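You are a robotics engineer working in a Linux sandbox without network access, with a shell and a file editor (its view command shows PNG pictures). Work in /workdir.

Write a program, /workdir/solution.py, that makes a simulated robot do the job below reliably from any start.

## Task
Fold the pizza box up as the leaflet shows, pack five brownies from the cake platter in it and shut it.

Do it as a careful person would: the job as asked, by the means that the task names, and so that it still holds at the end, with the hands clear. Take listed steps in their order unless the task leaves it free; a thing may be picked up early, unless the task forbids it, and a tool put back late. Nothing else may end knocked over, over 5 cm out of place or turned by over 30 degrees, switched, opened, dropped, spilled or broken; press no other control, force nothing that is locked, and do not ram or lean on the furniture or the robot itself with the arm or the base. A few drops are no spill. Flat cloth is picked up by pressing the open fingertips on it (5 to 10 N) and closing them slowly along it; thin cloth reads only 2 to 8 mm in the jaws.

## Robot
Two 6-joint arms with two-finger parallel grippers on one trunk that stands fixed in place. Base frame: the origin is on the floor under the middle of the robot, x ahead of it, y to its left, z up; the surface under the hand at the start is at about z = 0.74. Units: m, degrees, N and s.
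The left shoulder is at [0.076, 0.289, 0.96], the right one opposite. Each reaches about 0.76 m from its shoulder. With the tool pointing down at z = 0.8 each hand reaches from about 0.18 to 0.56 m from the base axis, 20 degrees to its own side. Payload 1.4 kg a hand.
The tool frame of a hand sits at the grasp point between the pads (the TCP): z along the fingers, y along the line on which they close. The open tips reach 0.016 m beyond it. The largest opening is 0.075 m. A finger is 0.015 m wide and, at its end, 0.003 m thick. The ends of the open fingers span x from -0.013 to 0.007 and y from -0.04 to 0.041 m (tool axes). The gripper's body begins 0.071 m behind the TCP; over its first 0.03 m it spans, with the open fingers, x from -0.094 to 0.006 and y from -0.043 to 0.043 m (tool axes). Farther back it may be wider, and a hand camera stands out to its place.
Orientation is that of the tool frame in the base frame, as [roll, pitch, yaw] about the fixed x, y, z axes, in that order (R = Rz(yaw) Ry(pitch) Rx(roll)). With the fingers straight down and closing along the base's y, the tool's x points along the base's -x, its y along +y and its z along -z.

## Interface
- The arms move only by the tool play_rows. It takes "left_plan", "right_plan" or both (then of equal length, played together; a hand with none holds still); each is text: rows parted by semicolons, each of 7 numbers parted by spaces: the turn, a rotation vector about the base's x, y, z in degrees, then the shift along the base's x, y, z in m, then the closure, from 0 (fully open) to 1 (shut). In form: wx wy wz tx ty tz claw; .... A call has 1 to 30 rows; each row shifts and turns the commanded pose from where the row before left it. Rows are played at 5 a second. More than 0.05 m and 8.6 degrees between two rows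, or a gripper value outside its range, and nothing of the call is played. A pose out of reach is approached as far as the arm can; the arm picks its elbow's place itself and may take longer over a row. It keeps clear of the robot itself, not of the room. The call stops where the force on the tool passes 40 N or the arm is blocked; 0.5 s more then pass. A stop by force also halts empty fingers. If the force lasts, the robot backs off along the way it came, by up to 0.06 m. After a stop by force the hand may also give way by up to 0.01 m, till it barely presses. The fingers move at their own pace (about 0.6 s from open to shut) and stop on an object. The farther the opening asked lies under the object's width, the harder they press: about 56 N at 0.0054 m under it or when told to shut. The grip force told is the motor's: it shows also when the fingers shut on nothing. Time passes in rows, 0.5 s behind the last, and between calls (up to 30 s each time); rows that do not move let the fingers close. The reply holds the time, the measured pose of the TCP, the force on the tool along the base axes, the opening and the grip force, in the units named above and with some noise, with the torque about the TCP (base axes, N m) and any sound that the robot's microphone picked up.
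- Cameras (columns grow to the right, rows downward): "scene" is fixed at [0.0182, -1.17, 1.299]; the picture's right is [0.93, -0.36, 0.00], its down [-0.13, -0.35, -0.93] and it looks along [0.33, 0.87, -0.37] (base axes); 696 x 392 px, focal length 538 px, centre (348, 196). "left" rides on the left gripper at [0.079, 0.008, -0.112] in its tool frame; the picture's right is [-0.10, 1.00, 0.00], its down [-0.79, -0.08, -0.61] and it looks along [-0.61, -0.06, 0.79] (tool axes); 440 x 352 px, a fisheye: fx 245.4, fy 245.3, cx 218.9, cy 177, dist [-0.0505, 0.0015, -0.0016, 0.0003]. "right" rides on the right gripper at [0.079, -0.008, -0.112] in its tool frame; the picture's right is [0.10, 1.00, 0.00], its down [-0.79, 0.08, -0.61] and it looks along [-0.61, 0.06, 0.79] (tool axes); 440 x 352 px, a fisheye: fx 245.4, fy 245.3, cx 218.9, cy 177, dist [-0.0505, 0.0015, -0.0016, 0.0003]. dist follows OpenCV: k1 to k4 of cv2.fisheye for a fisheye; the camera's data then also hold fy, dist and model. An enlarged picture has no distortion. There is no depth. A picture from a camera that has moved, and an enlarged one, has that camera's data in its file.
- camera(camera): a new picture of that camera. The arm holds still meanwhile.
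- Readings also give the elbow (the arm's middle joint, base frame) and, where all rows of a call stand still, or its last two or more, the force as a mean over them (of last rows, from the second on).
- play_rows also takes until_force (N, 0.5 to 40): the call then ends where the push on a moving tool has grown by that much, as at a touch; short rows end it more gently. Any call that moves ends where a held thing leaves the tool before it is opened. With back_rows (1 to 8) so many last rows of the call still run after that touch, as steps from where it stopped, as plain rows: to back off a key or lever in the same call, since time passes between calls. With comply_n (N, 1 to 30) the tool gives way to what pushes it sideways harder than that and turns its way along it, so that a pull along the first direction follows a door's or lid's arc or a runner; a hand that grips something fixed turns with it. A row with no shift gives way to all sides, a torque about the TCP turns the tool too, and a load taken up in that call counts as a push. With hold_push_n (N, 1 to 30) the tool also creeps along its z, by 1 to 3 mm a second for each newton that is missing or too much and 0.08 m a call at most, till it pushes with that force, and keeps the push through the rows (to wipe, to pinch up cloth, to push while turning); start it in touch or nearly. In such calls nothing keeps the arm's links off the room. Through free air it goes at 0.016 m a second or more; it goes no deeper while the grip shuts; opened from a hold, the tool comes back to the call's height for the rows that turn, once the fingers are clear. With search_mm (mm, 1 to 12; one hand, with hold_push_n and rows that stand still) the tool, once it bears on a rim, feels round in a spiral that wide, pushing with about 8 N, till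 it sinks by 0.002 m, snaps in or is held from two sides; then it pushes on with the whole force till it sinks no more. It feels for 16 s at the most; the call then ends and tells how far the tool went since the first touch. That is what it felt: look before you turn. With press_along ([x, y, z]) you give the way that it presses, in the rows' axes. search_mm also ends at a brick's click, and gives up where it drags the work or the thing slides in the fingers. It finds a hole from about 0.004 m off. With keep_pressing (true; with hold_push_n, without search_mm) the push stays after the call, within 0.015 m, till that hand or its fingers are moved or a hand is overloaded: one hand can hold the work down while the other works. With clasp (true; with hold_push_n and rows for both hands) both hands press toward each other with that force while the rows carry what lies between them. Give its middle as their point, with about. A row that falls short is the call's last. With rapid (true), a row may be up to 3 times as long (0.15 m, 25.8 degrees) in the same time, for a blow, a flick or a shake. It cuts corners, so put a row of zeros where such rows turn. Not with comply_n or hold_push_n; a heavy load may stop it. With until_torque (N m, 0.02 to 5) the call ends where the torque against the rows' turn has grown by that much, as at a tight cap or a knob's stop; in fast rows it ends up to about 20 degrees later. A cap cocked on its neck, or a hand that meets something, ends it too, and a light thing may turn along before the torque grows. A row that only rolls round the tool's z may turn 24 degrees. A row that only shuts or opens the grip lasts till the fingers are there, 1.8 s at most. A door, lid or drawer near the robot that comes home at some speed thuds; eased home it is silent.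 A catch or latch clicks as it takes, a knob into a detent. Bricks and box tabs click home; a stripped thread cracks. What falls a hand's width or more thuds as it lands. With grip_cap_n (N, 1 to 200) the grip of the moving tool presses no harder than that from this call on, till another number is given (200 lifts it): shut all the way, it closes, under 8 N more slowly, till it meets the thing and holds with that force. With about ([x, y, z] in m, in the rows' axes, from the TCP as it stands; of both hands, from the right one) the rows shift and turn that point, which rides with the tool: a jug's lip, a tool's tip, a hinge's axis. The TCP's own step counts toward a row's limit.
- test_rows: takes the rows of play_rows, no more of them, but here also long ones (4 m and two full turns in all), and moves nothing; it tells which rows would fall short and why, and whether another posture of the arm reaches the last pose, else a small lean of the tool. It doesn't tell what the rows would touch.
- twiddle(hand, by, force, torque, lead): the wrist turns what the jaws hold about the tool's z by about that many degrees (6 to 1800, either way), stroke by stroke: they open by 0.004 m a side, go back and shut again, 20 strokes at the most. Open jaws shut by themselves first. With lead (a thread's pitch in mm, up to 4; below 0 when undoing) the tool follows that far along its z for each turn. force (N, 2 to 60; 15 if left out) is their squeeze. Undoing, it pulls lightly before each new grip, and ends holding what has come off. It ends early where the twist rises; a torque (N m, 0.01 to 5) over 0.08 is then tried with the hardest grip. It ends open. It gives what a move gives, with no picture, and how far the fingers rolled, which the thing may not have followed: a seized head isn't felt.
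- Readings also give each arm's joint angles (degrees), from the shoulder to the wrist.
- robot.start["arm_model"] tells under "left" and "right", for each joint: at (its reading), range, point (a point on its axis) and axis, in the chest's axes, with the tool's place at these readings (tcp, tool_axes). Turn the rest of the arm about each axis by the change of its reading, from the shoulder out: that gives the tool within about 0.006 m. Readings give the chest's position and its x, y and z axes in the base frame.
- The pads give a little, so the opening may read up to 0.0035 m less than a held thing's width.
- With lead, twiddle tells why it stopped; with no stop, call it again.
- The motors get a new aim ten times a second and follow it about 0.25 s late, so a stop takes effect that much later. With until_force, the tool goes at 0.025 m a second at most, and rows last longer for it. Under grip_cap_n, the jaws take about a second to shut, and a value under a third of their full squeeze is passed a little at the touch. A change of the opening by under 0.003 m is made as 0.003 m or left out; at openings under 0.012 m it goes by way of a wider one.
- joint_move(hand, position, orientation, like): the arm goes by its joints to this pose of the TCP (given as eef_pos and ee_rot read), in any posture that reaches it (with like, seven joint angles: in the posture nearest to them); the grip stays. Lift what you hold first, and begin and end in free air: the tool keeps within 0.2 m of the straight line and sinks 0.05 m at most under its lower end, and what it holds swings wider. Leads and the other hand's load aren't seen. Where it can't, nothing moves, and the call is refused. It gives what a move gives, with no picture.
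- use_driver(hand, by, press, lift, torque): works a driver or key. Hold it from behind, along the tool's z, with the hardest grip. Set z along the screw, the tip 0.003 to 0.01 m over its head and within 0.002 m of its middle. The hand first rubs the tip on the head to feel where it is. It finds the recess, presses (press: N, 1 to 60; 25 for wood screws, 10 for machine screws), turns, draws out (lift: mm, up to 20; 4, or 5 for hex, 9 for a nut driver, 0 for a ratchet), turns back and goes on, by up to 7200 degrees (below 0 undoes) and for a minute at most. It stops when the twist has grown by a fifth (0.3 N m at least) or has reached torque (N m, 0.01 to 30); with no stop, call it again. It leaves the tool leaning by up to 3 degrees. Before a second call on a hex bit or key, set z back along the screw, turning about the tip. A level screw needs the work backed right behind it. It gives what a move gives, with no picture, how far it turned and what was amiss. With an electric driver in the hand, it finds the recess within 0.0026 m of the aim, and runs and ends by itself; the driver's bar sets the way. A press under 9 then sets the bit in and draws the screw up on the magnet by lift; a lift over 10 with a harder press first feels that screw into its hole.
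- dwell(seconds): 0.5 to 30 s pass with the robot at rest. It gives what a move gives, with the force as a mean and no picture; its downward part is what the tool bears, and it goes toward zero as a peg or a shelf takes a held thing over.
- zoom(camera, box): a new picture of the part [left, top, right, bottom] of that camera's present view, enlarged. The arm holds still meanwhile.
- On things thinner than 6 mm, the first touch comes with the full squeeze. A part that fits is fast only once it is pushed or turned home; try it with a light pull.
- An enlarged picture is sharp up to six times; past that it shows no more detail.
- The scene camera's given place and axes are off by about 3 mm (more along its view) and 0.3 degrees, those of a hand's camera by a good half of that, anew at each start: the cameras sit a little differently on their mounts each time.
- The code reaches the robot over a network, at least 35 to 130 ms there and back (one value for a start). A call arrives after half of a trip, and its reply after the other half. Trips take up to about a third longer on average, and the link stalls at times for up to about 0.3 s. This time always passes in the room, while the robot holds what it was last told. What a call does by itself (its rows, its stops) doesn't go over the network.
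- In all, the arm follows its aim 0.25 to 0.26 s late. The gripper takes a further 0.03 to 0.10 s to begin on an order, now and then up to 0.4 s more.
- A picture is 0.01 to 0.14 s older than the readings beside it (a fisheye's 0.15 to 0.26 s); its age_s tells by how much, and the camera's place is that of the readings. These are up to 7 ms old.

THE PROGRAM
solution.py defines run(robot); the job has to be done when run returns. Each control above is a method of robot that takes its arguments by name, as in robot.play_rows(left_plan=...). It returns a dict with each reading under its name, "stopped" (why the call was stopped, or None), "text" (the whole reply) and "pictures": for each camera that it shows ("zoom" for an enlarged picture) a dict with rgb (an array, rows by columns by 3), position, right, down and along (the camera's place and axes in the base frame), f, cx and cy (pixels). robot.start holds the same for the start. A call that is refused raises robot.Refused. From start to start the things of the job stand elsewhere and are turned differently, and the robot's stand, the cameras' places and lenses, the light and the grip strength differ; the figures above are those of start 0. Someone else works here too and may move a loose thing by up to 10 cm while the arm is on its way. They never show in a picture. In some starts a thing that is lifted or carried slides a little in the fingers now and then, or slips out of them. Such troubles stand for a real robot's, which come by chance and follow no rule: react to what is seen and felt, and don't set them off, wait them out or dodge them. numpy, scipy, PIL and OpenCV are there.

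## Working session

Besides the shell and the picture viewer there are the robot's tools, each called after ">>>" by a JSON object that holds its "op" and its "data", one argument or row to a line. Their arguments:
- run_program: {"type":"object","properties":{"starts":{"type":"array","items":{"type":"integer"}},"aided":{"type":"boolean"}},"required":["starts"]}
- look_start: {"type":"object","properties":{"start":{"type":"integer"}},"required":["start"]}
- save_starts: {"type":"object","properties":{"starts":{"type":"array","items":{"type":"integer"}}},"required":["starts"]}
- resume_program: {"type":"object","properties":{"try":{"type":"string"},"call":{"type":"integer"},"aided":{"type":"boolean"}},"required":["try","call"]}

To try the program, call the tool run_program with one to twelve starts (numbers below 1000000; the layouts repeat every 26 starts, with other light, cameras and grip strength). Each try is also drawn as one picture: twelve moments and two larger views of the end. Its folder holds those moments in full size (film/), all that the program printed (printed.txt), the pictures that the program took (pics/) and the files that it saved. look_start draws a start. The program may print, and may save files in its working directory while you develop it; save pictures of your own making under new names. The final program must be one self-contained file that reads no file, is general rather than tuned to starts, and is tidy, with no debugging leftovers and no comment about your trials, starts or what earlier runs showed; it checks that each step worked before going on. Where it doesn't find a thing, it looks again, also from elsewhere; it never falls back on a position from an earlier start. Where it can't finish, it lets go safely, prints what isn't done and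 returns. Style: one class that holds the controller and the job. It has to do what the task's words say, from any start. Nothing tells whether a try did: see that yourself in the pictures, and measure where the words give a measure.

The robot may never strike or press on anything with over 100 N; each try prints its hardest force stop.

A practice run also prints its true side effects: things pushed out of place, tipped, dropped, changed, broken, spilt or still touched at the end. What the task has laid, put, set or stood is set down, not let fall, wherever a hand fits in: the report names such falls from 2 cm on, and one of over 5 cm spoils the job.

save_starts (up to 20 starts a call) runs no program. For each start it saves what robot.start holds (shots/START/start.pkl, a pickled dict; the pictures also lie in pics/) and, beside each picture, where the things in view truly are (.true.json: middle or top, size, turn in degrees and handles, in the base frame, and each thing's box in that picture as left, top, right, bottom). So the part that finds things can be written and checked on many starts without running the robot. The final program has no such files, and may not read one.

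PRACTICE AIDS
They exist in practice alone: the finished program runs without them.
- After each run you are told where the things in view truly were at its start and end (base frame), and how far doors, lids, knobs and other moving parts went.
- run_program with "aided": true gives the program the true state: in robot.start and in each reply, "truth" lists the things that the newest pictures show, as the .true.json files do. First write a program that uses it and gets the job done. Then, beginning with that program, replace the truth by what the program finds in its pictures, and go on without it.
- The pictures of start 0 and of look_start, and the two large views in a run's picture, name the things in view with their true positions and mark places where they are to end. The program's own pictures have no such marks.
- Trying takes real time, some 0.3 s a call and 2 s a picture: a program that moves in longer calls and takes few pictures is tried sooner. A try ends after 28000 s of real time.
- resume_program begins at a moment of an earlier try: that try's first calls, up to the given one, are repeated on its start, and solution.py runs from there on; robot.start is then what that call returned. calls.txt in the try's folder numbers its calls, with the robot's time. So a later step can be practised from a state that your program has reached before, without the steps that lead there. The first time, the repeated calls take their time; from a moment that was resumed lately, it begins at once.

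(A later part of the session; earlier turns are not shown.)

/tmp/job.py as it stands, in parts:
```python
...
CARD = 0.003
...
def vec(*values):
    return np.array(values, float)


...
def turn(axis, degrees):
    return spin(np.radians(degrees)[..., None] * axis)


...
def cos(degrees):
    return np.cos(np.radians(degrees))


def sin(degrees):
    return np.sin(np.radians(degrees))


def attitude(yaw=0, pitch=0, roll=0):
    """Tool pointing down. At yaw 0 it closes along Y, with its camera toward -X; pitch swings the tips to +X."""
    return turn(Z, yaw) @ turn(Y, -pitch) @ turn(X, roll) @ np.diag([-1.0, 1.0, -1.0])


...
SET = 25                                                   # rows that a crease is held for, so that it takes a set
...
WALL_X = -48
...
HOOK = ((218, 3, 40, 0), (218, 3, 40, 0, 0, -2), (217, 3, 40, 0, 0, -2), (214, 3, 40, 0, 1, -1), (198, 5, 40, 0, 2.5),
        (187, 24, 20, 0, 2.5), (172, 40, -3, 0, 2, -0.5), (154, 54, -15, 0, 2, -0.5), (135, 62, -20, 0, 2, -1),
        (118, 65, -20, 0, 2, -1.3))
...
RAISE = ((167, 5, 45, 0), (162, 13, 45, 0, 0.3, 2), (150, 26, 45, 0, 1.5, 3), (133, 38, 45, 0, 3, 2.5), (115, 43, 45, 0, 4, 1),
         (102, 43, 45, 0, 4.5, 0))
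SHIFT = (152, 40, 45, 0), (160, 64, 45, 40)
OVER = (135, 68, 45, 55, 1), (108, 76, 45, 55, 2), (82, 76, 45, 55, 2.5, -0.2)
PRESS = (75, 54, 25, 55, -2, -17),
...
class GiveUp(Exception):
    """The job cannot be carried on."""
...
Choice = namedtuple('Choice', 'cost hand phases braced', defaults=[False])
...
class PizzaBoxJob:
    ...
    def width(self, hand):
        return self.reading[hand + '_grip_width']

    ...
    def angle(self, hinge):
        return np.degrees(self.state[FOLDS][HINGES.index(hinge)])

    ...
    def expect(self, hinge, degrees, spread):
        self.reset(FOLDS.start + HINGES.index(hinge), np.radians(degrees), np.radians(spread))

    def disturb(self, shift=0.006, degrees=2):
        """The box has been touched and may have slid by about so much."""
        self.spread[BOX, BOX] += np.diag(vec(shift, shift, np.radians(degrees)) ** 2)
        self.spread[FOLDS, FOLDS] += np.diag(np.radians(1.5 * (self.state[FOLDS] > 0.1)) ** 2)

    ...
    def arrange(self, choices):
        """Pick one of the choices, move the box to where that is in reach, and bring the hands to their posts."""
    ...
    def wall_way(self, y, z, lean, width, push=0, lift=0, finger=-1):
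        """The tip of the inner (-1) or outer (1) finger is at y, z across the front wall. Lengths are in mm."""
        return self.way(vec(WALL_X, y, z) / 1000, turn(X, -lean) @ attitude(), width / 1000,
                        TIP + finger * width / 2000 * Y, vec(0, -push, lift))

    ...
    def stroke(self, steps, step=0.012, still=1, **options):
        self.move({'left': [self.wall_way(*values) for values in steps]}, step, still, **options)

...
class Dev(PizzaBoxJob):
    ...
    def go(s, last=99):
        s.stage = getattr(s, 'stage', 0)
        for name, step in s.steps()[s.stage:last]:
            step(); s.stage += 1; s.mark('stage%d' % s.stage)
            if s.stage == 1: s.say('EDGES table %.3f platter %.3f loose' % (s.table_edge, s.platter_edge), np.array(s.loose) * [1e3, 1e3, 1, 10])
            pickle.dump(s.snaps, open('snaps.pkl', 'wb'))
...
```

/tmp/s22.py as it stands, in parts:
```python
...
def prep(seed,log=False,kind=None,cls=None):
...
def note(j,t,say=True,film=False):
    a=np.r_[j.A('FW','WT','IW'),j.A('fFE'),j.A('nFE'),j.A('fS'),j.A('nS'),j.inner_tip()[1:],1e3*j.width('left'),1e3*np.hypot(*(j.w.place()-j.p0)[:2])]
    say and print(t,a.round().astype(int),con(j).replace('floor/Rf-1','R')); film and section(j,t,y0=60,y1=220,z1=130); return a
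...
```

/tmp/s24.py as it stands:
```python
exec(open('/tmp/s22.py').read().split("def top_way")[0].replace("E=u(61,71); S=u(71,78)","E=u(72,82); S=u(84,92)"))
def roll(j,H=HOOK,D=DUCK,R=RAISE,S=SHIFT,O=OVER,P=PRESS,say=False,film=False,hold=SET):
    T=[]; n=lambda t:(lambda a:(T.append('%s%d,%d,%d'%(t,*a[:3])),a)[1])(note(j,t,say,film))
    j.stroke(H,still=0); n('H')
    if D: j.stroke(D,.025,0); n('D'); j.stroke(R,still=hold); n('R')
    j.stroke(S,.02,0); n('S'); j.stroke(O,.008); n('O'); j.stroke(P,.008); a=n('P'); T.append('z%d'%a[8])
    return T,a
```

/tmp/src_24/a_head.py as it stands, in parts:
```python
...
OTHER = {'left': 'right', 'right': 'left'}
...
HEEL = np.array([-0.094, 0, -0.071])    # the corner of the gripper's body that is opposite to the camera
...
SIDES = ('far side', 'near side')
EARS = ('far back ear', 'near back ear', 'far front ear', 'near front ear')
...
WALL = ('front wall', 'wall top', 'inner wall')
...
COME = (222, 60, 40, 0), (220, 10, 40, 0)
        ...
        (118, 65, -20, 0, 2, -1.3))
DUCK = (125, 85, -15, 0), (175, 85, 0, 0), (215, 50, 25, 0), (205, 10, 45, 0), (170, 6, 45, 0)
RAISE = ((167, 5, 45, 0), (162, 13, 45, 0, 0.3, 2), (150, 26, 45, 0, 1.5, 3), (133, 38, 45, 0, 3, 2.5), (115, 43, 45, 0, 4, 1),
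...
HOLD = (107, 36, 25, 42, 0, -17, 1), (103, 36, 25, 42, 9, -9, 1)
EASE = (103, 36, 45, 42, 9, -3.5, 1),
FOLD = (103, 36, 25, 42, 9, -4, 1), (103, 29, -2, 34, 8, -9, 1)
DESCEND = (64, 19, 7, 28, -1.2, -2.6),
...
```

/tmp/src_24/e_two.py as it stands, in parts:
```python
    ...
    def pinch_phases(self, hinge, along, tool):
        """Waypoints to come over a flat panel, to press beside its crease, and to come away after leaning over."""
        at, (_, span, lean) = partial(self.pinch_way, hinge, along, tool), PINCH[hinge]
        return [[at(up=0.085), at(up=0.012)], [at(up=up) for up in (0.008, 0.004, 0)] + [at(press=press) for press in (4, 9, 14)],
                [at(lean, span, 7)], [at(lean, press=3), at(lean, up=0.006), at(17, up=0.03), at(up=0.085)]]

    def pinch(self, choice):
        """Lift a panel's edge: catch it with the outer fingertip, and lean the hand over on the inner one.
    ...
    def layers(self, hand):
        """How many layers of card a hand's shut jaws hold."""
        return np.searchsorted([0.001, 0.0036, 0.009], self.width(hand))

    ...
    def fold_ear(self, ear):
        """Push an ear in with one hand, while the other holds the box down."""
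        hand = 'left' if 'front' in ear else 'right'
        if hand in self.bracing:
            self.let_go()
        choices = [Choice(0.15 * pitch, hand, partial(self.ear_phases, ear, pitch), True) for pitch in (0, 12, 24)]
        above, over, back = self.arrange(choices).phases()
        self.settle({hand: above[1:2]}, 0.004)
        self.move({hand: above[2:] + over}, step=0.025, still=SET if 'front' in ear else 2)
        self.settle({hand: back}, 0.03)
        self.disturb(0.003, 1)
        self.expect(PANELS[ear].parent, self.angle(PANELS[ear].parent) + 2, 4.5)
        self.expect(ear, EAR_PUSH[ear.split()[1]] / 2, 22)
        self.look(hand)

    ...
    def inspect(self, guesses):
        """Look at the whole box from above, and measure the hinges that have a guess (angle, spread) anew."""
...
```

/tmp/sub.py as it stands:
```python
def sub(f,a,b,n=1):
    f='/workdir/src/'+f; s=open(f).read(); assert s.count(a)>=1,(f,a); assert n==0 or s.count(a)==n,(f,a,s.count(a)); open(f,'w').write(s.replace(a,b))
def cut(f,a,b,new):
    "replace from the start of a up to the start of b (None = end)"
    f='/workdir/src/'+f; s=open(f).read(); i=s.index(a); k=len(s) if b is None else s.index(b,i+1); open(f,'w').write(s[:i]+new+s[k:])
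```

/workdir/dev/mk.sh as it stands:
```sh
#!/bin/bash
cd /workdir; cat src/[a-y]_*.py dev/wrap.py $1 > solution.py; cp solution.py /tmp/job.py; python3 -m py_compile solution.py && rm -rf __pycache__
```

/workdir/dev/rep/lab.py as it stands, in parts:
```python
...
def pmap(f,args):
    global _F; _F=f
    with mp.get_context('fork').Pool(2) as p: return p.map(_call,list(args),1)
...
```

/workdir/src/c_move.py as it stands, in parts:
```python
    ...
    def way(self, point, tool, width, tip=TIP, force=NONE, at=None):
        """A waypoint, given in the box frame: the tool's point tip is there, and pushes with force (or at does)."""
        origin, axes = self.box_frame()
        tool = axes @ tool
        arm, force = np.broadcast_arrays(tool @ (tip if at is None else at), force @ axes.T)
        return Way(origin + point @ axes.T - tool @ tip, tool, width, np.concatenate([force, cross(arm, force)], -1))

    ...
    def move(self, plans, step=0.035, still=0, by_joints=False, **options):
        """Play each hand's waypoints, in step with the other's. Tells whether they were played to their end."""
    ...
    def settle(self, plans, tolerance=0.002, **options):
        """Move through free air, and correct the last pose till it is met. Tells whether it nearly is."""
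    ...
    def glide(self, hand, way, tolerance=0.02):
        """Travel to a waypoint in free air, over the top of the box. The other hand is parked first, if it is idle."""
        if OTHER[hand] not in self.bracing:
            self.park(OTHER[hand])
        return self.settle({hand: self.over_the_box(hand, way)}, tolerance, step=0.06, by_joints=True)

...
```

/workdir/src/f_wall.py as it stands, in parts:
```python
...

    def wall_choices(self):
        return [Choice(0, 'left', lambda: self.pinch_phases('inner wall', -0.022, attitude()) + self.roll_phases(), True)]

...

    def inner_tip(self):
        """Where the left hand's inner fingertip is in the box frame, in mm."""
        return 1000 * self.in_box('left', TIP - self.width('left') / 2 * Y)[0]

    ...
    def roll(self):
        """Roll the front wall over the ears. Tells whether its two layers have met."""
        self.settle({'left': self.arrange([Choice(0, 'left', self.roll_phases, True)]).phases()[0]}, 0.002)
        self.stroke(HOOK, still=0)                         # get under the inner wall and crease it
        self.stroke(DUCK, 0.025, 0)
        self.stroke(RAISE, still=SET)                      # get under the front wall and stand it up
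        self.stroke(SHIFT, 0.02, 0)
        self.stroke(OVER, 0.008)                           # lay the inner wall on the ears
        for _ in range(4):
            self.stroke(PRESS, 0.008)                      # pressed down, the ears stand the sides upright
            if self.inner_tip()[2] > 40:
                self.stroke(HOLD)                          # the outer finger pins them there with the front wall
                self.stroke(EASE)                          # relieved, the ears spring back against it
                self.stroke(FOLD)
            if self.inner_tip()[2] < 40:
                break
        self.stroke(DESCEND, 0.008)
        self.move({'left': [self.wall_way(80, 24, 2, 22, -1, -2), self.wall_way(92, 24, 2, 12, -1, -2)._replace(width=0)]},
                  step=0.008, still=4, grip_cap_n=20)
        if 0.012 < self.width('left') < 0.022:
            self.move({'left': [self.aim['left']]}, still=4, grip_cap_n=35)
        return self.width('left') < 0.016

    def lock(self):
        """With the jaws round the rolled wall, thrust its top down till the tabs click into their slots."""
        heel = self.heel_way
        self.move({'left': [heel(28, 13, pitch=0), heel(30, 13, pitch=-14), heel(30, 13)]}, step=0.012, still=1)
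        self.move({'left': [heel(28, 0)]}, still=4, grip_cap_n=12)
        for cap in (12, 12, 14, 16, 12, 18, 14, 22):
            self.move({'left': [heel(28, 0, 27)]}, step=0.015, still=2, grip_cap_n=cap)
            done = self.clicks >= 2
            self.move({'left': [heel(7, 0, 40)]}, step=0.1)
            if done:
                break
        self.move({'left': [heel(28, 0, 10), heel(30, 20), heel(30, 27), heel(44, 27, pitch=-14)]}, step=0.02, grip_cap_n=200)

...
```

```bash
cd /workdir; cat src/g_lid.py src/i_shut.py
```

```text
    # ------------------------------------------------------------ the back wall and the lid

    # For a panel as the blank lies flat: a point of its crease, the jaws astride of it, the corner of the jaws
    # that is nearest to the crease, and how far from the crease that corner grips.
    ASTRIDE = {
        'far wing': (vec(0.092, -0.308, 0), turn(Z, 24) @ attitude(roll=90), vec(0.007, 0, 0.016), 0.025),
        'near wing': (vec(-0.092, -0.308, 0), turn(Z, -24) @ turn(Y, 180) @ attitude(roll=90), vec(0.007, 0, 0.016), 0.025),
        'flap': (vec(0, -0.3457, 0), turn(Z, -25) @ attitude(roll=90), vec(0.002, 0, 0.016), 0.014),
    }

    def jaw_way(self, hinge, raised, twist, width, off=0.0, up=0.0, bent=None, pull=0):
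        """The jaws are astride of a panel of the lid, which is twisted so far; off and up take them away from it."""
        crease, tool, lead, reach = self.ASTRIDE[hinge]
        rotation, shift = self.posed('lid', {'back wall': raised, 'lid': self.angle('lid') if bent is None else bent})
        swing = turn(cross(PANELS[hinge].outward, Z), twist)
        return self.way(rotation @ (crease + reach * swing @ PANELS[hinge].outward + up * Z) + shift, rotation @ swing @ tool,
                        width, lead + off * Z, -pull * rotation[:, 1], lead)

    def vee_way(self, hinge, raised, slant, width, gap=0.0, off=0.0, depth=0.03):
        """One finger is behind a panel's parent, gap away from it, and the other beyond the standing panel."""
        (crease, tool, lead, _), panel = self.ASTRIDE[hinge], PANELS[hinge]
        rotation, shift = self.posed(panel.parent, {'back wall': raised})
        return self.way(rotation @ (crease - depth * panel.outward - (CARD / 2 + gap) * Z) + shift,
                        rotation @ turn(cross(panel.outward, Z), -slant) @ tool, width,
                        lead + vec(0, -np.sign(tool[2, 1]) * max(width, 0.006) / 2, off))

    def wall_grip(self, height=17, width=0.0, press=0):
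        """The left hand's jaws are astride of the front wall, their tips so many mm up; it may hold the box down."""
        return self.way(vec(-16, 98, height) / 1000, attitude(), width, force=-press * Z, at=TIP - 0.06 * Y * (press > 5))

    def twist_phases(self, hinge, raised, bend):
        """Waypoints to grip a panel of the raised lid, to twist it over and back to where it rests, and to let go."""
        rest, settled = self.angle('back wall'), 0.6 * bend - 6
        first = 28 * (hinge == 'near wing')
        return [[self.jaw_way(hinge, rest, first, OPEN, 0.085, 0.04), self.jaw_way(hinge, rest, first, OPEN, 0.08)],
                [self.jaw_way(hinge, rest, first, 0.065)], [self.jaw_way(hinge, rest, first, 0)],
                [self.jaw_way(hinge, rest + (raised - rest) * min(2 * share, 1), first + share * (bend - first), 0)
                 for share in np.linspace(0, 1, 11)],
                [self.jaw_way(hinge, raised + share * (rest - raised), bend + share * (settled - bend), 0) for share in (0.25, 0.5, 0.75, 1)],
                [self.jaw_way(hinge, rest, settled, 0.025, off) for off in (0, 0.04, 0.08)]]

    def squeeze_phases(self, hinge, raised):
        """Waypoints to come astride of a standing panel and its parent, to squeeze them flat and to let go."""
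        rest, vee = self.angle('back wall'), partial(self.vee_way, hinge)
        slant, gap, depth = 0, 0.018, 0.056
        return [[vee(rest, slant, OPEN, gap, off) for off in (0.078, 0.062)], [vee(rest, slant, OPEN, gap)],
                [vee((rest + raised) / 2, (slant + 48) / 2, OPEN), vee(raised, 48, OPEN)],
                [vee(raised, *step, depth=depth) for step in ((46, 0.062), (38, 0.052), (22, 0.038))]
                + [vee(raised, *step, depth=(depth + 0.03) / 2) for step in ((8, 0.022), (0, 0.008))],
                [vee(raised, 0, 0, depth=(depth + 0.03) / 2)],
                [vee(raised, 0, 0.03), vee(raised, 0, OPEN), vee((rest + raised) / 2, 0, OPEN), vee(rest, 0, OPEN, gap),
                 vee(rest, 0, OPEN, gap, 0.07)]]

    def take_box(self, height=17, opening=0.045):
        """Grip the front wall with the left hand."""
        for _ in range(3):
            self.glide('left', self.wall_grip(100, opening))
            self.look('left')
            if self.settle({'left': [self.wall_grip(65, opening)]}, 0.003):
                self.move({'left': [self.wall_grip(height, opening)]}, step=0.02)
                self.move({'left': [self.wall_grip(height)]}, still=2, grip_cap_n=200)
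                self.holding = self.holds_wall()
                if self.holding:
                    return
                self.leave_box(height, opening)
        raise GiveUp('the front wall cannot be gripped')

    def leave_box(self, height=17, opening=0.04):
        self.bracing.clear()
        self.holding = False
        self.settle({'left': [self.wall_grip(height), self.wall_grip(height, opening), self.wall_grip(75, opening)]}, 0.03, step=0.02)
        self.disturb(0.002, 0.5)

    def hold_still(self, press, height=17):
        """Have the left hand, which grips the front wall, bear down on the table."""
        self.move({'left': [self.wall_grip(height), self.wall_grip(height, press=press)]}, step=0.012)
        self.bracing.add('left')

    def present(self, x, y, yaw, tilt):
        """Take the box that the left hand grips to a place, and stand it there, tipped on its front edge."""
        for _ in range(3):
            self.bracing.clear()
            self.state[TILT] = np.radians(max(tilt, 7))
            ways = [lifted(self.wall_grip(), 0.008)]
            self.state[BOX] = x, y, np.radians(yaw)
            self.settle({'left': ways + [lifted(self.wall_grip(), 0.008)]}, 0.004, step=0.025)
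            self.reset(TILT, np.radians(tilt), np.radians(2 * (tilt > 0)))
            self.hold_still(3 if tilt else 14)
            self.disturb(0.006, 2)
            if self.holds_wall():
                return
            self.reset(TILT, 0, 0)
            self.leave_box()
            self.disturb(0.02, 6)
            self.take_box()
        raise GiveUp('the box slips out of the hand')

    def stand_back(self, x, y, height, tool=None):
        """Take the right hand in a straight line to a place that is clear of the lid."""
        self.settle({'right': [Way(vec(x, y, TABLE + height), self.aim['right'].tool if tool is None else tool, OPEN, np.zeros(6))]},
                    0.03, step=0.05)

    def peer(self, way):
        self.settle({'right': self.over_the_box('right', way) if self.angle('back wall') < 10 else [way]}, 0.01, step=0.05)
        self.observe('right', self.snap('right'))

    def twist(self, hinge, raised, bend):
        """Grip a panel of the lid and bend it over."""
        for _ in range(3):
            self.peer(self.twist_phases(hinge, raised, bend)[0][0])
            near, around, grip, twist, back, away = self.twist_phases(hinge, raised, bend)
            self.settle({'right': near[1:] + around}, 0.004)
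            self.move({'right': grip}, still=2)
            if self.layers('right') != 1:
                self.move({'right': around + near[1:]}, step=0.02)
                self.expect('back wall', self.angle('back wall'), 7)
                continue
            self.move({'right': twist}, step=0.02, still=2)
            held = self.layers('right') == 1
            self.move({'right': back + away}, step=0.02)
            self.expect(hinge, *((0.6 * bend - 12, 6) if held else (35, 20)))
            self.expect('back wall', self.angle('back wall'), 5)
            if held:
                return
        raise GiveUp('the %s cannot be gripped' % hinge)

    def squeeze(self, hinge, raised):
        """Squeeze a standing panel flat against its parent, so that it springs back to a right angle."""
        for _ in range(3):
            self.peer(self.squeeze_phases(hinge, raised)[0][0])
            near, around, slant, close, flat, away = self.squeeze_phases(hinge, raised)
            self.settle({'right': near[1:] + around}, 0.004)
            self.move({'right': slant + close}, step=0.014)
            self.move({'right': flat}, still=3)
            held = self.layers('right') == 2
            self.settle({'right': away}, 0.03, step=0.025)
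            self.expect(hinge, *((94, 4.5) if held else (65, 15)))
            if held:
                return
            self.disturb(0.006, 2)
        raise GiveUp('the %s does not stay folded in' % hinge)

    def lid_way(self, across, pitch, raised, bent, along, lean, off=0.0, push=0.0):
        """The shut fingers touch the lid's outer face, so far along it from its hinge."""
        rotation, shift = self.posed('lid', {'back wall': raised, 'lid': bent})
        spot, yaw = vec(across, -0.1525 - along, -CARD / 2 - 0.002 - off), np.interp(lean, (40, 70), (0, -20))
        return self.way(rotation @ spot + shift, turn(X, self.state[TILT] * 180 / np.pi) @ turn(Y, -pitch) @ attitude(yaw, roll=lean), 0,
                        force=push * (rotation[:, 2] + 0.5 * rotation[:, 1] * (bent < 60)))

    RISE = ((45, 0, 0.165, 72), (62, 3, 0.16, 70), (80, 8, 0.15, 68), (92, 17, 0.14, 64))     # as lid_way takes them

    def raise_back_wall(self, x):
        """Tip the box, put a finger under its lid, let the box down again and push the lid upright."""
        at = partial(self.lid_way, -0.02, 0)
        for _ in range(3):
            self.glide('right', Way(vec(0.36, -0.33, TABLE + 0.26), attitude(-35, roll=72), 0, np.zeros(6)), 0.03)
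            self.present(x, 0.16, 0, 32)
            raised = max(self.angle('back wall') - 4, -4)
            self.settle({'right': [at(raised, -2, along, 72, 0.035) for along in (0.275, 0.2)]}, 0.006, step=0.04)
            plans = {hand: [] for hand in HANDS}
            for tilt in np.linspace(32, 0, 6):
                self.reset(TILT, np.radians(tilt), 0)
                plans['left'].append(self.wall_grip(press=3))
                plans['right'].append(at(max(38 - 1.2 * tilt, raised), 0, 0.185, 72))
            self.move(plans, step=0.015)
            self.hold_still(14)
            self.move({'right': [at(*step, push=1) for step in self.RISE]}, step=0.02, still=2)
            self.settle({'right': [at(*step) for step in self.RISE[::-1]] + [at(24, 0, along, 72, 0.02) for along in (0.18, 0.27)]},
                        0.03, step=0.03)
            self.stand_back(0.33, -0.25, 0.32, attitude(-25, roll=50))
            self.disturb(0.006, 2)
            self.expect('lid', -1, 2)
            self.expect('back wall', 24, 10)
            self.observe('right', self.snap('right'))
            if self.angle('back wall') > 14:
                return
        raise GiveUp('the back wall does not stay up')

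    def fold_lid(self):
        """With the box in the left hand, crease the back wall, the wings and the flap."""
        x = np.clip(0.355, self.table_edge + 0.04, self.platter_edge - 0.14)
        self.take_box()
        self.raise_back_wall(x)
        self.present(x, 0.3, -22, 14)
        self.twist('far wing', 28, 168)
        self.stand_back(x - 0.065, -0.08, 0.31)
        self.present(x, 0.25, -10, 13)
        self.twist('near wing', 30, 168)
        self.stand_back(0.33, -0.24, 0.32, attitude(-25, roll=60))
        self.present(x, 0.14, 8, 6)
        self.twist('flap', 20, 123)
        self.squeeze('flap', 60)
        self.stand_back(0.36, -0.33, 0.26, attitude(-25, roll=70))
        self.present(max(0.29, self.platter_edge - 0.274), 0.12, 0, 0)
        self.leave_box()
        self.expect('back wall', 24, 7)

    # ------------------------------------------------------------ shutting the lid

    def shut_phases(self, across, pitch, raised=88):
        """Waypoints to get under the lid, to stand it up, to ease off, to lead the wings and then the flap in,
        to press the lid down near its front edge and to come away."""
        rest, at = self.angle('back wall'), partial(self.lid_way, across, pitch)
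        return [[at(rest, 0, 0.27, 72, 0.03), at(rest, 0, 0.165, 72, 0.022)],
                [at(*step, push=1) for step in ((rest + 8, 0, 0.165, 72), *self.RISE)],
                [at(90, 9, 0.14, 64, push=0.5)],
                [at(*step, push=2) for step in ((92, 28, 0.13, 58), (92, 42, 0.12, 50), (92, 55, 0.11, 40))],
                [at(*step, push=3) for step in ((raised + 2, 66, 0.105, 32), (raised, 76, 0.1, 27))]
                + [at(raised, 90, 0.1, 22, push=push) for push in (4, 8)],
                [at(90, 90, 0.1, 20, push=2), at(90, 90, 0.1, 18, 0.012), at(90, 90, 0.165, 12, 0.014)]
                + [at(90, 90, 0.165, 12, push=push) for push in (0, 5, 12)],
                [at(90, 90, 0.165, 12, off) for off in (0.004, 0.03, 0.12)]]

    def backstop_way(self, y, z):
        return self.way(vec(-16, y, z) / 1000, turn(X, -35) @ attitude(), 0)

    def backstop(self, *steps):
        """Move the shut fingers of the left hand in front of the front wall, by steps of y and z in mm."""
        self.settle({'left': [self.backstop_way(y, z) for y, z in steps]}, 0.004, step=0.02)

    def lower_lid(self):
        """Push the lid over with the right hand, while the left one keeps the box from tipping and sliding."""
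        choice = self.easiest([Choice(60 * abs(across) + 0.1 * pitch, 'right', partial(self.lid_path, across, pitch))
                               for across, pitch in product((0, 0.025, 0.05, -0.03, -0.06), (0, 12, 24))], False)
        self.park('right')
        self.take_box(28, 0.03)
        self.hold_still(12, 28)
        under, rise, ease, wings, _, press, away = self.shut_phases(*choice.phases.args)
        self.glide('right', lifted(under[0], 0.12))
        self.settle({'right': under}, 0.005)
        self.move({'right': rise + ease}, step=0.016, still=1)
        self.leave_box(28, 0.03)
        self.backstop((125, 70), (112, 27))
        self.move({'left': [self.backstop_way(106, 27)]}, step=0.01)
        for raised in (88, 82, 76):
            self.move({'right': wings}, step=0.012, still=1)
            flap = self.shut_phases(*choice.phases.args, raised)[4]
            self.move({'right': flap}, step=0.01, still=4)
            if self.in_box('right', TIP)[0][2] < 0.066:
                break
            self.move({'right': flap[1::-1]}, step=0.014)
            wings = wings[-1:]
        self.backstop((135, 50), (230, 150))
        self.move({'right': press}, step=0.014, still=3)
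        self.settle({'right': away}, 0.03, step=0.012)
        self.disturb(0.008, 3)

    def lid_path(self, across, pitch):
        return [way for phase in self.shut_phases(across, pitch) for way in (phase[0], phase[-1])]

    def shut(self):
        self.lower_lid()
        self.park('right')
        for hinge in ('back wall', 'far wing', 'near wing', 'flap'):
            self.expect(hinge, 90, 3)
        self.inspect({'lid': (80, 14)})
        if self.angle('back wall') + self.angle('lid') < 171:
            raise GiveUp('the lid does not stay shut')

    # ------------------------------------------------------------ the whole job

    def retire(self):
        """Let go of the box and take both hands out of the way."""
        self.move({'right': [self.aim['right']._replace(width=OPEN, wrench=np.zeros(6))]} if self.holding else
                  {hand: [self.aim[hand]] for hand in HANDS}, still=1, grip_cap_n=200)
        if self.holding:
            self.settle({'right': [lifted(self.aim['right'], 0.05)]}, 0.03)
            self.park('right')
            self.reset(TILT, 0, 0)
            self.leave_box()
        self.let_go()
        for hand in HANDS:
            self.park(hand)

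    def steps(self):
        return [('find the blank and the brownies', self.survey), ('fold the sides up', self.fold_sides),
                ('stand the sides upright', self.flatten_sides), ('fold the ears in', self.fold_ears),
                ('roll the front wall over the ears', self.fold_front_wall),
                ('crease the back wall, the wings and the flap', self.fold_lid), ('pack five brownies', self.pack),
                ('shut the lid', self.shut)]

    def run(self):
        steps = self.steps()
        try:
            while steps:
                steps[0][1]()
                del steps[0]
        except (GiveUp, self.robot.Refused) as trouble:
            print('Stopped: %s. Not done: %s.' % (trouble, '; '.join(name for name, _ in steps)))
        self.retire()
```

```bash
cd /workdir; cat /tmp/s22.py | head -30; ls runs 2>/dev/null | tail -3; ls; cat /tmp/e.py /tmp/e5.py
```

```text
exec(open('/workdir/dev/rep/lab.py').read())
def prep(seed,log=False,kind=None,cls=None):
    r=np.random.default_rng(seed); u=r.uniform; E=u(61,71); S=u(71,78); kind=kind or 'ABmB'[seed%4]; FW=0
    WT,IW=dict(A=(u(8,14),u(0,3)),m=(u(5,10),u(5,11)),B=(u(0,2),u(12,22)),R=((38,66),(46,30),(5,45),(45,15),(25,50))[r.integers(5)])[kind]
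    if kind=='R': FW=u(40,60); E=max(E,FW+22+u(0,12))
    j=setup(seed,(.37+u(-.025,.015),u(-.03,.03),u(-4,4)),dict(fS=S+u(-2,2)+1,nS=S+u(-2,2)+1,fFE=E+u(-3,3),nFE=E+u(-3,3),fBE=88,nBE=88,FW=FW,WT=WT,IW=IW),edge=.58,log=log,cls=cls,
            mu_card=u(.55,.9),mu_pad=u(.95,1.25),fw=u(.85,1.1),moment=u(1.1,1.4),band=u(.06,.13),soft=u(.27,.38),side=u(1.15,1.7),ear=u(1.05,1.5),**vary(seed))
    j.w.M[HINGES.index('wall top')]*=dict(A=u(.85,1.1),B=u(1.05,1.3)).get(kind,u(.95,1.15))
    j.jump('right',lifted(j.brace_way('right'),.02)); j.jump('left',lifted(j.wall_way(*COME[1]),.01)); j.brace('right')
    j.settle({'left':[j.wall_way(*COME[1])]},.002); j.clicks=0; j.p0=j.w.place(); return j
def note(j,t,say=True,film=False):
    a=np.r_[j.A('FW','WT','IW'),j.A('fFE'),j.A('nFE'),j.A('fS'),j.A('nS'),j.inner_tip()[1:],1e3*j.width('left'),1e3*np.hypot(*(j.w.place()-j.p0)[:2])]
    say and print(t,a.round().astype(int),con(j).replace('floor/Rf-1','R')); film and section(j,t,y0=60,y1=220,z1=130); return a
def top_way(j,rise,bend,width=0,moment=0,up=0,push=0,d=.005):
    tool=turn(X,rise+bend-90)@attitude(); crease=vec(-.008,.1015+.051*cos(rise),.0015+.051*sin(rise))
    way=j.way(crease+(d-up)*tool[:,2],tool,width,force=push*vec(0,sin(rise),-cos(rise)))
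    return way._replace(wrench=way.wrench+np.r_[NONE,moment*j.box_frame()[1][:,0]])
def twist(j,say=False,film=False,d=.005,cap=25,M=.45,F=10,end=(12,92),rise=42):
    T=partial(top_way,j,d=d); n=lambda t:note(j,t,say,film)
    j.stroke([(150,38,45,0),(185,60,25,0),(180,112,10,0),(120,112,10,60)],.025,0); n('over')
    j.move({'left':[T(rise,38,.06,up=.03),T(rise,30,.05,up=.005)]},.02); n('down')
    j.move({'left':[T(rise,15,.02),T(rise,5,0)]},.012,still=3,grip_cap_n=cap); n('shut')
    for a in (1,2,3):
        j.move({'left':[T(rise+s*(end[0]-rise),s*end[1],0,M*min(3*s,1),push=F*min(3*s,1)) for s in (a/3-1/6,a/3)]},.012,still=2*(a==3)); b=n('twist')
    j.move({'left':[T(25,70,.02,up=.01),T(35,50,.04,up=.03),T(35,50,.04,up=.08)]},.02,still=1,grip_cap_n=200); return b,n('free')
if __name__=='__main__':
    j=prep(1); n=lambda t:note(j,t,True,True)
    j.stroke(HOOK,still=0); n('hook'); j.stroke(DUCK,.025,0); j.stroke(RAISE); n('raise'); twist(j,True,True); j.save(5)
086_start4
086_start6
086_start8
dev
pics
runs
shots
solution.py
src
start0
def run(robot): main(robot, lambda j: j.go(), retire=True)
class Exp(Dev):
    def FINGERTIP(s, h): return -s.width(h) / 2 * Y * (h == 'left' and s.stage == 4)
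    def roll(s):
        s.rolls = getattr(s, 'rolls', 0) + 1
        if s.rolls > 2: raise GiveUp('two rolls failed')
        r = super().roll(); s.mark('roll'); return r
def run(robot): main(robot, lambda j: j.go(5), cls=Exp)
```

```bash
cd /workdir; cp -r src /tmp/src_25; dev/mk.sh /tmp/e.py; cat > /tmp/s25.py <<'E'
exec(open('/tmp/s24.py').read())
def iw(j,raised,slope,width=0,off=0,push=0):
    crease=vec(WALL_X/1000,.1015+.058*cos(raised),CARD/2+.058*sin(raised))
    return j.way(crease+(.022+off)*vec(0,cos(slope),sin(slope)),turn(X,slope-90)@attitude(),width,force=push*vec(0,-sin(raised),cos(raised)))
def groll(j,var,say=False,film=False):
    T=[]; n=lambda t:(lambda a:(T.append('%s%d,%d,%d'%(t,*a[:3])),a)[1])(note(j,t,say,film)); I=partial(iw,j)
    j.stroke(HOOK,still=0); n('H')
    j.move({'left':[j.wall_way(125,88,-15,0),j.wall_way(160,88,10,30),I(0,65,.056,.05),I(0,65,.056)]},.025,1); n('A')
    j.move({'left':[I(0,65)]},still=3,grip_cap_n=20); n('G'); T.append('w%.1f'%(j.width('left')*1e3))
    if var=='b':
        j.move({'left':[I(r,s,push=p) for r,s,p in ((15,85,2),(35,105,2.5),(60,118,3),(80,120,3),(95,120,3.5))]},.012,SET); n('U')
        j.move({'left':[I(75,115),I(55,100),I(55,100,.04),I(55,100,.04,.035),j.wall_way(165,105,20,40)]},.02,grip_cap_n=200); n('F')
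        j.stroke(SHIFT[1:],.02,0); n('S')
    else:
        j.move({'left':[I(r,s,push=p) for r,s,p in ((15,80,2),(35,98,2.5),(55,108,3),(70,110,3))]},.012,8); n('U')
        j.move({'left':[I(35,85),I(35,85,.04),I(35,85,.04,.04)]},.02,grip_cap_n=200); n('F')
        j.stroke([(200,85,20,0),(200,45,40,0),(175,16,45,0)],.025,0); n('D')
        j.stroke([(155,18,45,0,1,1),(145,27,45,0,1.5,2.5),*RAISE[3:]],still=SET); n('R')
        j.stroke(SHIFT,.02,0); n('S')
    j.stroke(OVER,.008); n('O'); j.stroke(PRESS,.008); a=n('P'); T.append('z%d d%d'%(a[8],a[10]))
    return T,a
def f(seed,var):
    j=prep(seed,kind='B'); t=j.w.t
    T=(roll(j) if var=='a' else groll(j,var))[0]; return '%d %s %.0fs '%(seed,var,j.w.t-t)+' '.join(T)
if __name__=='__main__':
    for r in pmap(f,[(s,v) for v in 'abc' for s in range(6)]): print(r)
E
time python3 /tmp/s25.py
```

```text
0 a 25s H40,12,77 D16,1,40 R92,5,39 S52,1,39 O89,4,50 P91,10,84 z58
1 a 25s H36,12,85 D14,1,46 R91,7,44 S55,1,44 O87,4,52 P84,12,117 z43
2 a 25s H33,10,95 D11,0,50 R94,4,48 S54,0,48 O86,2,59 P90,7,92 z53
3 a 25s H28,11,95 D8,0,49 R95,7,51 S54,1,49 O86,3,58 P89,10,103 z51
4 a 25s H34,13,82 D12,1,43 R90,1,41 S55,1,41 O89,3,48 P89,12,133 z36
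5 a 25s H26,11,92 D7,0,49 R90,5,49 S55,1,48 O84,3,57 P79,10,112 z47
0 b 31s H40,12,77 A16,1,39 G12,3,47 w3.0 U90,0,27 F51,1,39 S50,1,39 O89,5,52 P91,10,83 z58 d1
1 b 24s H36,12,85 A14,1,46 G12,2,49 w3.0 U83,1,32 F43,1,45 S42,1,44 O82,5,59 P79,11,111 z46 d0
2 b 25s H33,10,95 A11,0,50 G10,1,52 w3.0 U89,0,29 F44,0,47 S44,0,47 O84,3,62 P90,7,91 z53 d1
3 b 31s H28,11,95 A8,0,49 G6,2,54 w3.0 U90,0,27 F50,0,46 S50,0,46 O86,3,60 P89,10,102 z51 d0
4 b 24s H34,13,82 A13,1,43 G11,3,49 w3.0 U72,3,41 F38,1,44 S37,1,43 O84,5,57 P81,11,114 z43 d0
5 b 31s H26,11,92 A7,0,49 G6,2,55 w3.0 U90,0,31 F52,0,45 S52,0,46 O84,3,58 P79,10,112 z47 d0
0 c 37s H40,12,77 A16,1,39 G12,3,47 w3.0 U70,1,35 F36,1,40 D35,1,39 R91,1,39 S51,1,39 O89,4,51 P91,10,84 z57 d0
1 c 36s H36,12,85 A14,1,46 G12,2,49 w3.0 U73,1,33 F38,1,41 D37,1,42 R90,1,44 S55,1,44 O87,4,52 P84,12,118 z42 d0
2 c 36s H33,10,95 A11,0,50 G10,1,52 w3.0 U73,0,35 F38,0,44 D37,0,45 R92,0,47 S53,0,47 O86,2,59 P90,7,93 z52 d0
3 c 36s H28,11,95 A8,0,49 G6,2,54 w3.0 U69,0,37 F34,0,45 D34,0,46 R93,1,48 S53,0,48 O86,3,59 P89,10,103 z51 d0
4 c 36s H34,13,82 A13,1,43 G11,3,49 w3.0 U68,1,37 F37,1,41 D35,1,41 R90,1,41 S55,1,41 O89,3,48 P89,12,132 z35 d1
5 c 36s H26,11,92 A7,0,49 G6,2,55 w3.0 U67,1,40 F35,0,44 D34,0,46 R90,0,47 S55,0,47 O84,3,58 P79,10,112 z47 d0
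real	0m23.951s
user	0m44.598s
sys	0m0.191s
```

```bash
cd /workdir; cat > /tmp/p1.py <<'E'
exec(open('/tmp/sub.py').read())
cut('a_head.py',"DUCK = (125","SHIFT = ","""ASIDE = (125, 88, -15, 0), (160, 88, 10, 30)
DUCK = (200, 85, 20, 0), (200, 45, 40, 0), (175, 12, 45, 0)
RAISE = ((154, 13, 45, 0, 0.5, 1), (145, 26, 45, 0, 1.5, 2.5), (133, 38, 45, 0, 3, 2.5), (115, 43, 45, 0, 4, 1),
         (102, 43, 45, 0, 4.5, 0))
""")
cut('f_wall.py',"    def wall_choices","    def inner_tip",'''    def stand_way(self, raised, slope, width=0.0, off=0.0, push=0.0):
        """The jaws are astride of the inner wall, which rises at this slope from the front wall that is raised so far."""
        crease = vec(WALL_X / 1000, 0.1015 + 0.058 * cos(raised), CARD / 2 + 0.058 * sin(raised))
        return self.way(crease + (0.022 + off) * vec(0, cos(slope), sin(slope)), turn(X, slope - 90) @ attitude(), width,
                        force=push * vec(0, -sin(raised), cos(raised)))

    def heel_way(self, z, width, press=0, pitch=-27):
        """The jaws are astride of the rolled wall, so slanted that the heel of the gripper's body is over its top."""
        return self.way(vec(WALL_X, 98, z) / 1000, attitude(pitch=pitch), width / 1000, force=-press * Z, at=HEEL)

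    def stand_phases(self):
        """Waypoints to get under the inner wall, to crease it, to come astride of it and grip it, to lift the front wall by it,
        and to let go."""
        at = self.stand_way
        come, hook, aside = ([self.wall_way(*step) for step in steps] for steps in (COME, HOOK, ASIDE))
        return [come, hook, aside + [at(0, 65, 0.056, off) for off in (0.05, 0)], [at(0, 65)],
                [at(raised, slope, push=push) for raised, slope, push in ((15, 80, 2), (35, 98, 2.5), (55, 108, 3), (70, 110, 3))],
                [at(35, 85), at(35, 85, 0.04), at(35, 85, 0.04, 0.04)]]

    def roll_phases(self):
        return [[self.wall_way(*step) for step in steps] for steps in (DUCK, RAISE, SHIFT, OVER, PRESS, HOLD, EASE, FOLD, DESCEND)
                ] + [[self.heel_way(28, 0, 27)], [self.heel_way(100, 27, pitch=0)]]

    def wall_choices(self):
        return [Choice(0, 'left', lambda: self.pinch_phases('inner wall', -0.022, attitude()) + self.stand_phases() + self.roll_phases(), True)]

    def lift_inner_wall(self):
        """Pinch the inner wall till its edge stays off the table, so that a finger can get under it."""
        for _ in range(6):
            if self.pinch(self.arrange([Choice(0, 'left', partial(self.pinch_phases, 'inner wall', -0.022, attitude()))])):
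                return

    def stand_front_wall(self):
        """Crease the inner wall, grip it, and lift the front wall by it till that stays off the table."""
        for _ in range(4):
            if self.angle('inner wall') + self.angle('wall top') + self.angle('front wall') < 14:
                self.lift_inner_wall()
            self.arrange([Choice(0, 'left', lambda: self.stand_phases() + self.roll_phases(), True)])
            come, hook, around, grip, lift, away = self.stand_phases()
            self.settle({'left': come}, 0.002)
            self.move({'left': hook}, step=0.012)
            self.move({'left': around}, step=0.025, still=1)
            self.move({'left': grip}, still=3, grip_cap_n=20)
            held = self.layers('left') == 1
            if held:
                self.move({'left': lift}, step=0.012, still=10)
                held = self.layers('left') == 1
                self.move({'left': away}, step=0.02, grip_cap_n=200)
            if held:
                return
            self.settle({'left': around[:-3:-1]}, 0.03, grip_cap_n=200)
            self.disturb(0.003, 1)
            self.inspect({'front wall': (5, 6), 'inner wall': (20, 20)})
        raise GiveUp('the front wall does not come off the table')

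''')
cut('f_wall.py',"        self.settle({'left': self.arrange([Choice(0, 'left', self.roll_phases","        self.stroke(SHIFT","""        self.settle({'left': self.roll_phases()[0]}, 0.003, step=0.025)
        self.stroke(RAISE, still=SET)                      # get under the front wall and stand it up
""")
sub('f_wall.py',"        return self.width('left') < 0.016\n","        return 0.007 < self.width('left') < 0.016\n")
s=open('/workdir/src/f_wall.py').read()
s=s[:s.index("    def lock(self)")]+'''    def thrust(self, width, cap):
        """Lean on the rolled wall's top with the gripper's heel, and thrust."""
        self.move({'left': [self.heel_way(28, width, 27)]}, step=0.015, still=2, grip_cap_n=cap)
        self.move({'left': [self.heel_way(7, width, 40)]}, step=0.1)

    def seat_wall(self):
        """Press the wall's top flat, with nothing to hinder it, till its crease takes a set, and come away."""
        heel = self.heel_way
        self.thrust(18, 200)
        self.move({'left': [heel(28, 18, 31)]}, step=0.015, still=2 * SET)
        self.move({'left': [heel(28, 18, 10), heel(30, 20), heel(30, 27), heel(44, 27, pitch=-14)]}, step=0.02)

    def lock(self):
        """With the jaws round the rolled wall, thrust its top down till the tabs click into their slots."""
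        heel = self.heel_way
        self.move({'left': [heel(28, 13, pitch=0), heel(30, 13, pitch=-14), heel(30, 13)]}, step=0.012, still=1)
        for cap in (12, 14, 18):
            self.move({'left': [heel(28, 0, 6)]}, step=0.015, still=4, grip_cap_n=cap)
            for _ in range(3):
                self.thrust(0, cap)
                if self.clicks >= 2:
                    return self.seat_wall()
            self.thrust(18, cap)                           # the jaws' friction is gone while they are open
            self.move({'left': [heel(28, 18, 31)]}, step=0.015, still=SET)
        self.move({'left': [heel(28, 18, 10), heel(30, 20), heel(30, 27), heel(44, 27, pitch=-14)]}, step=0.02, grip_cap_n=200)

    def holds_wall(self):
        return 0.0065 < self.width('left') < 0.0108

    def fold_front_wall(self):
        self.clicks = 0
        self.stand_front_wall()
        for _ in range(4):
            if self.roll():
                self.lock()
            self.settle({'left': [self.aim['left']._replace(width=0.027, wrench=np.zeros(6)), self.heel_way(100, 27, pitch=0)]},
                        0.03, grip_cap_n=200)
            self.disturb(0.003, 1)
            if self.clicks >= 2:
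                for hinge in SIDES + EARS[2:] + WALL:
                    self.expect(hinge, 89.5, 2)
                return
            self.inspect(dict(zip(WALL, ((55, 14), (20, 10), (70, 25)))))
            self.arrange([Choice(0, 'left', self.roll_phases, True)])
        raise GiveUp('the front wall does not lock')
'''
open('/workdir/src/f_wall.py','w').write(s)
sub('e_two.py',"still=SET if 'front' in ear else 2)","still=SET)")
sub('c_move.py',"        if OTHER[hand] not in self.bracing:\n","        if OTHER[hand] not in self.bracing and not (self.holding and hand == 'right'):\n")
E
python3 /tmp/p1.py; cat /tmp/sub.py; cat src/h_pack.py
```

```text
def sub(f,a,b,n=1):
    f='/workdir/src/'+f; s=open(f).read(); assert s.count(a)>=1,(f,a); assert n==0 or s.count(a)==n,(f,a,s.count(a)); open(f,'w').write(s.replace(a,b))
def cut(f,a,b,new):
    "replace from the start of a up to the start of b (None = end)"
    f='/workdir/src/'+f; s=open(f).read(); i=s.index(a); k=len(s) if b is None else s.index(b,i+1); open(f,'w').write(s[:i]+new+s[k:])

    # ------------------------------------------------------------ packing the brownies

    # Two columns of slots: X, the Y where a brownie comes down, and the Y that it is then moved up to.
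    SLOTS = [(x, *ys) for ys in ((-0.04, -0.058), (0.018, -0.005), (0.056, 0.048)) for x in (0.04, -0.04)]
    SNUG = 0.04                                            # the opening that holds a brownie with about 4 N

    def easiest(self, choices, clear=True, least=-np.inf):
        """The choice whose waypoints are best within reach and clear of the box, or None if none scores the least."""
        rim, best = self.obstacles(), (least, None)
        for choice in sorted(choices, key=lambda choice: choice.cost):
            if 12 - choice.cost > best[0]:
                ways = stack(choice.phases())
                margin = min(self.margin(choice.hand, ways).min(), self.leeway(ways, rim).min() if clear else np.inf)
                best = max(best, (min(margin, 12, 3 * margin) - choice.cost, choice), key=lambda entry: entry[0])
        return best[1]

    @staticmethod
    def astride(spot, heading, pitch, short, width, up=0.0):
        """The jaws are astride of a brownie that stands on spot, their tips so far short of its middle."""
        tool = attitude(heading, pitch)
        tip = spot + (up + 0.001 + 0.007 * sin(pitch)) * Z - short * turn(Z, heading)[:, 0]
        return Way(tip - tool @ TIP, tool, width, np.zeros(6))

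    def pick_ways(self, heading, pitch, short, spot):
        """Waypoints to look at a brownie from higher up and from close by, to stand astride of it and to lift it."""
        at = partial(self.astride, spot, heading, pitch, short)
        return [at(0.07, 0.11), at(0.07, 0.04), at(0.07), at(self.SNUG, 0.075)]

    def place_ways(self, heading, pitch, short, slot):
        """Waypoints to bring a brownie over a slot, down, up to its neighbour, to let go and to come away."""
        origin, axes = self.box_frame()
        down, home = (origin + axes @ vec(slot[0], y, CARD) for y in slot[1:])
        return [self.astride(spot, heading + np.degrees(self.state[BOX][2]), pitch, short, width, up) for spot, width, up in (
            (down, 0.047, 0.075), (down, 0.047, 0.003), (home, 0.047, 0.002), (home, 0.047, -0.001), (home, 0.062, 0), (home, 0.062, 0.08))]

    def spot_brownie(self, hand, near, reach):
        """Look for the brownie that is nearest to a spot: its spot and yaw, and how its spot shifts with its height."""
        picture = self.snap(hand)
        found = self.find_brownies(hand, picture, near[2] - TABLE, near[:2], vec(reach, reach))
        found = found[(found[:, 3] > 0.6) & ~self.is_packed(found)]
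        if not len(found):
            return None
        x, y, yaw, _ = found[np.linalg.norm(found[:, :2] - near[:2], axis=1).argmin()]
        ray = self.eye(hand, picture, self.state)[0] - vec(x, y, near[2] + BROWNIE[2])
        return vec(x, y, near[2]), yaw, ray / ray[2]

    def pick(self, spot, yaw):
        """Lift the brownie that is near a spot. Tells which hand holds it and how, or None."""
        for _ in range(3):
            turns = (0,) if spot[0] > self.platter_edge else (0, 90, -90)
            choice = self.easiest([
                Choice(0.12 * pitch + 0.4 * abs(skew) + 500 * short + 0.01 * abs(quarter), hand,
                       partial(self.pick_ways, yaw + quarter + skew, pitch, short, spot))
                for hand, quarter, skew, pitch, short in product(HANDS, turns, (0, 7, -7, 14, -14), range(8, 57, 6), (0, 0.009))], least=-30)
            if not choice:
                return None
            hand, grip = choice.hand, choice.phases.args[:3]
            self.park(OTHER[hand])
            self.glide(hand, choice.phases()[0], 0.01)
            first = self.spot_brownie(hand, spot, 0.12)
            if not first:
                return None
            planned, (spot, yaw, slope) = vec(*spot[:2], yaw / 400), first
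            if np.abs(planned - [*spot[:2], yaw / 400]).max() > 0.03:
                continue
            self.settle({hand: self.pick_ways(*grip, spot)[1:2]}, 0.004)
            second = self.spot_brownie(hand, spot, 0.04)
            if not second or np.linalg.norm(second[0] - spot) > 0.015:
                continue
            parallax = second[2] - slope
            spot = second[0] + second[2] * np.clip(parallax @ (spot - second[0]) / (parallax @ parallax + 0.1), -0.008, 0.008)
            _, close, around, up = self.pick_ways(*grip, spot)
            self.settle({hand: [close]}, 0.003)
            self.move({hand: [around]}, step=0.015, still=1)
            self.move({hand: [around._replace(width=self.SNUG)]}, step=0.1, still=4, grip_cap_n=5)
            if self.holds(hand):
                self.move({hand: [up]}, step=0.02)
                if self.holds(hand):
                    return hand, *grip[1:]
                self.move({hand: [around._replace(width=self.SNUG, tcp=around.tcp + 0.024 * Z)]}, step=0.02)
            self.move({hand: [self.aim[hand]._replace(width=around.width), up._replace(width=around.width)]})
        return None

    def holds(self, hand):
        return self.reading[hand + '_gripper_force'] > 1.2 and self.width(hand) > 0.03

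    def carry(self, hand, way):
        """Take what the hand holds to a waypoint, as low as the box lets it."""
        start, rim = self.aim[hand], self.obstacles()
        tools = spin(np.linspace(0, 1, 12)[:, None] * rotvec_of(way.tool @ start.tool.T)) @ start.tool
        for height in np.arange(0, 0.13, 0.02):
            if self.leeway(Way(np.linspace(start.tcp, way.tcp, 12) + height * Z, tools, 0.06, None), rim).min() > 18:
                break
        self.settle({hand: [lifted(start, height), lifted(way, height), way][:3 if height else 2]}, 0.003)

    def place(self, hand, picked, short, slot):
        """Set the brownie that a hand holds, picked at some pitch, down in a slot."""
        choice = self.easiest([Choice(0.2 * abs(pitch - picked) + 0.1 * pitch, hand, partial(self.place_ways, heading, pitch, short, slot))
                               for heading, pitch in product((90, -90), range(0, 46, 5))])
        self.carry(hand, choice.phases()[0]._replace(width=self.SNUG))
        self.observe(hand, self.snap(hand))
        *ways, released, away = choice.phases()
        above, down, *home = (way._replace(width=self.SNUG) for way in ways)
        if self.holds(hand):
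            self.settle({hand: [above]}, 0.003)
            self.move({hand: [down]}, step=0.02, still=1)
            self.move({hand: home}, step=0.01, still=1)
            self.move({hand: [released]}, step=0.1, still=2)
        self.move({hand: [away]})
        self.disturb(0.002, 0.5)

    def on_floor(self, brownies):
        """Where brownies (rows that begin with x, y) are in the box frame."""
        origin, axes = self.box_frame()
        return (brownies[:, :2] - origin[:2]) @ axes[:2, :2]

    def is_packed(self, brownies):
        """Which brownies lie in one of the box's columns, clear of where the lid's wings and flap go."""
        across, along = self.on_floor(brownies).T
        return (np.abs(np.abs(across) - 0.042) < 0.02) & (np.abs(along + 0.008) < 0.069)

    def look_in(self, hand):
        """The brownies that are seen in the box."""
        choice = self.easiest([Choice(0.1 * pitch + 2 * np.linalg.norm(rotvec_of(attitude(heading) @ self.aim[hand].tool.T)), hand,
                                      lambda tool=attitude(heading, pitch): [self.way(NONE, tool, OPEN, 0.21 * Z)])
                               for heading, pitch in product((90, 45, 0, -45, -90), (0, 10, 20, 30))])
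        self.glide(hand, choice.phases()[0])
        found = self.find_brownies(hand, self.look(hand), CARD, self.state[BOX][:2], vec(0.11, 0.11))
        return found[np.abs(self.on_floor(found)).max(1) < 0.085]

    def note_brownies(self, hand, picture):
        """Add the brownies that a picture shows outside the box's columns to those that are known."""
        for brownie in self.find_brownies(hand, picture, PLATTER, vec(0.48, 0), vec(0.3, 0.42)):
            if brownie[3] > 0.6 and not self.is_packed(brownie[None])[0]:
                self.loose = [known for known in self.loose if np.linalg.norm(known[:2] - brownie[:2]) > 0.042] + [brownie]

    def seek_brownies(self):
        """Look over the platter and the table with both hands."""
        self.loose = []
        for hand in HANDS:
            self.park(OTHER[hand])
            for x, pitch in ((min(self.platter_edge - 0.17, 0.48), 35), (0.33, 0)):
                self.overhead(hand, x, 0.1, 0.24, -10, pitch)
                self.note_brownies(hand, self.snap(hand))

    def pack(self):
        """Bring brownies into the box till five are seen in it."""
        inside, self.loose = np.zeros((0, 4)), []
        for _ in range(12):
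            taken = self.on_floor(inside)
            free = [slot for slot in self.SLOTS if np.all(np.any(np.abs(taken - slot[:2]) > (0.062, 0.046), 1))]
            astray = inside[~self.is_packed(inside)]
            if not self.loose and not len(astray):
                self.seek_brownies()
            self.loose.sort(key=lambda brownie: -brownie[1])
            if not free or not (self.loose or len(astray)):
                break
            x, y, yaw, _ = astray[0] if len(astray) else self.loose.pop()
            held = self.pick(vec(x, y, TABLE + (PLATTER if x > self.platter_edge else 0.002)), yaw)
            if held:
                self.place(*held, free[0])
            inside = self.look_in(held[0] if held else 'left' if y > 0 else 'right')
            if len(inside) >= 5 and self.is_packed(inside).all():
                return
        if len(inside) < 5:
            raise GiveUp('only %d brownies are in the box' % len(inside))
```

```bash
cd /workdir; ls 086_start6 086_start6/pics | head -20; cat dev/lg.sh; grep -n -i "broken\|dropp" 086_start6/*.txt | head; grep -n "stage\|MARK" 086_start6/printed.txt | head -20
```

```text
#!/bin/bash
# lg.sh RUN START FROM TO [regex]: compact log
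awk -v a=$3 -v b=$4 '/^#[0-9]+ /{n=substr($1,2)+0} n>=a&&n<=b' /workdir/runs/$1_start$2/log.txt | grep -E "${5:-.}" | sed -E 's/ g[0-9]{2} / /g; s/ g0 / /g; s/ w0.0//g; s/ w7[45]\.[0-9]//g; s/(left|right) hand out of reach.*(would meet the|joint) ([a-z0-9]+).*short by ([0-9.]+) m.*/OOR \3 \4/; s/ t[0-9]+ / /; s/:[0-9]+//; s/ cpu.*//; s/[a-zA-Z]+~-?[01]\(-?[012]\)±[0-9]+ ?//g; s/ +/ /g' | cut -c1-${W:-150}ls: cannot access '086_start6': No such file or directory
ls: cannot access '086_start6/pics': No such file or directory
grep: 086_start6/*.txt: No such file or directory
grep: 086_start6/printed.txt: No such file or directory
```

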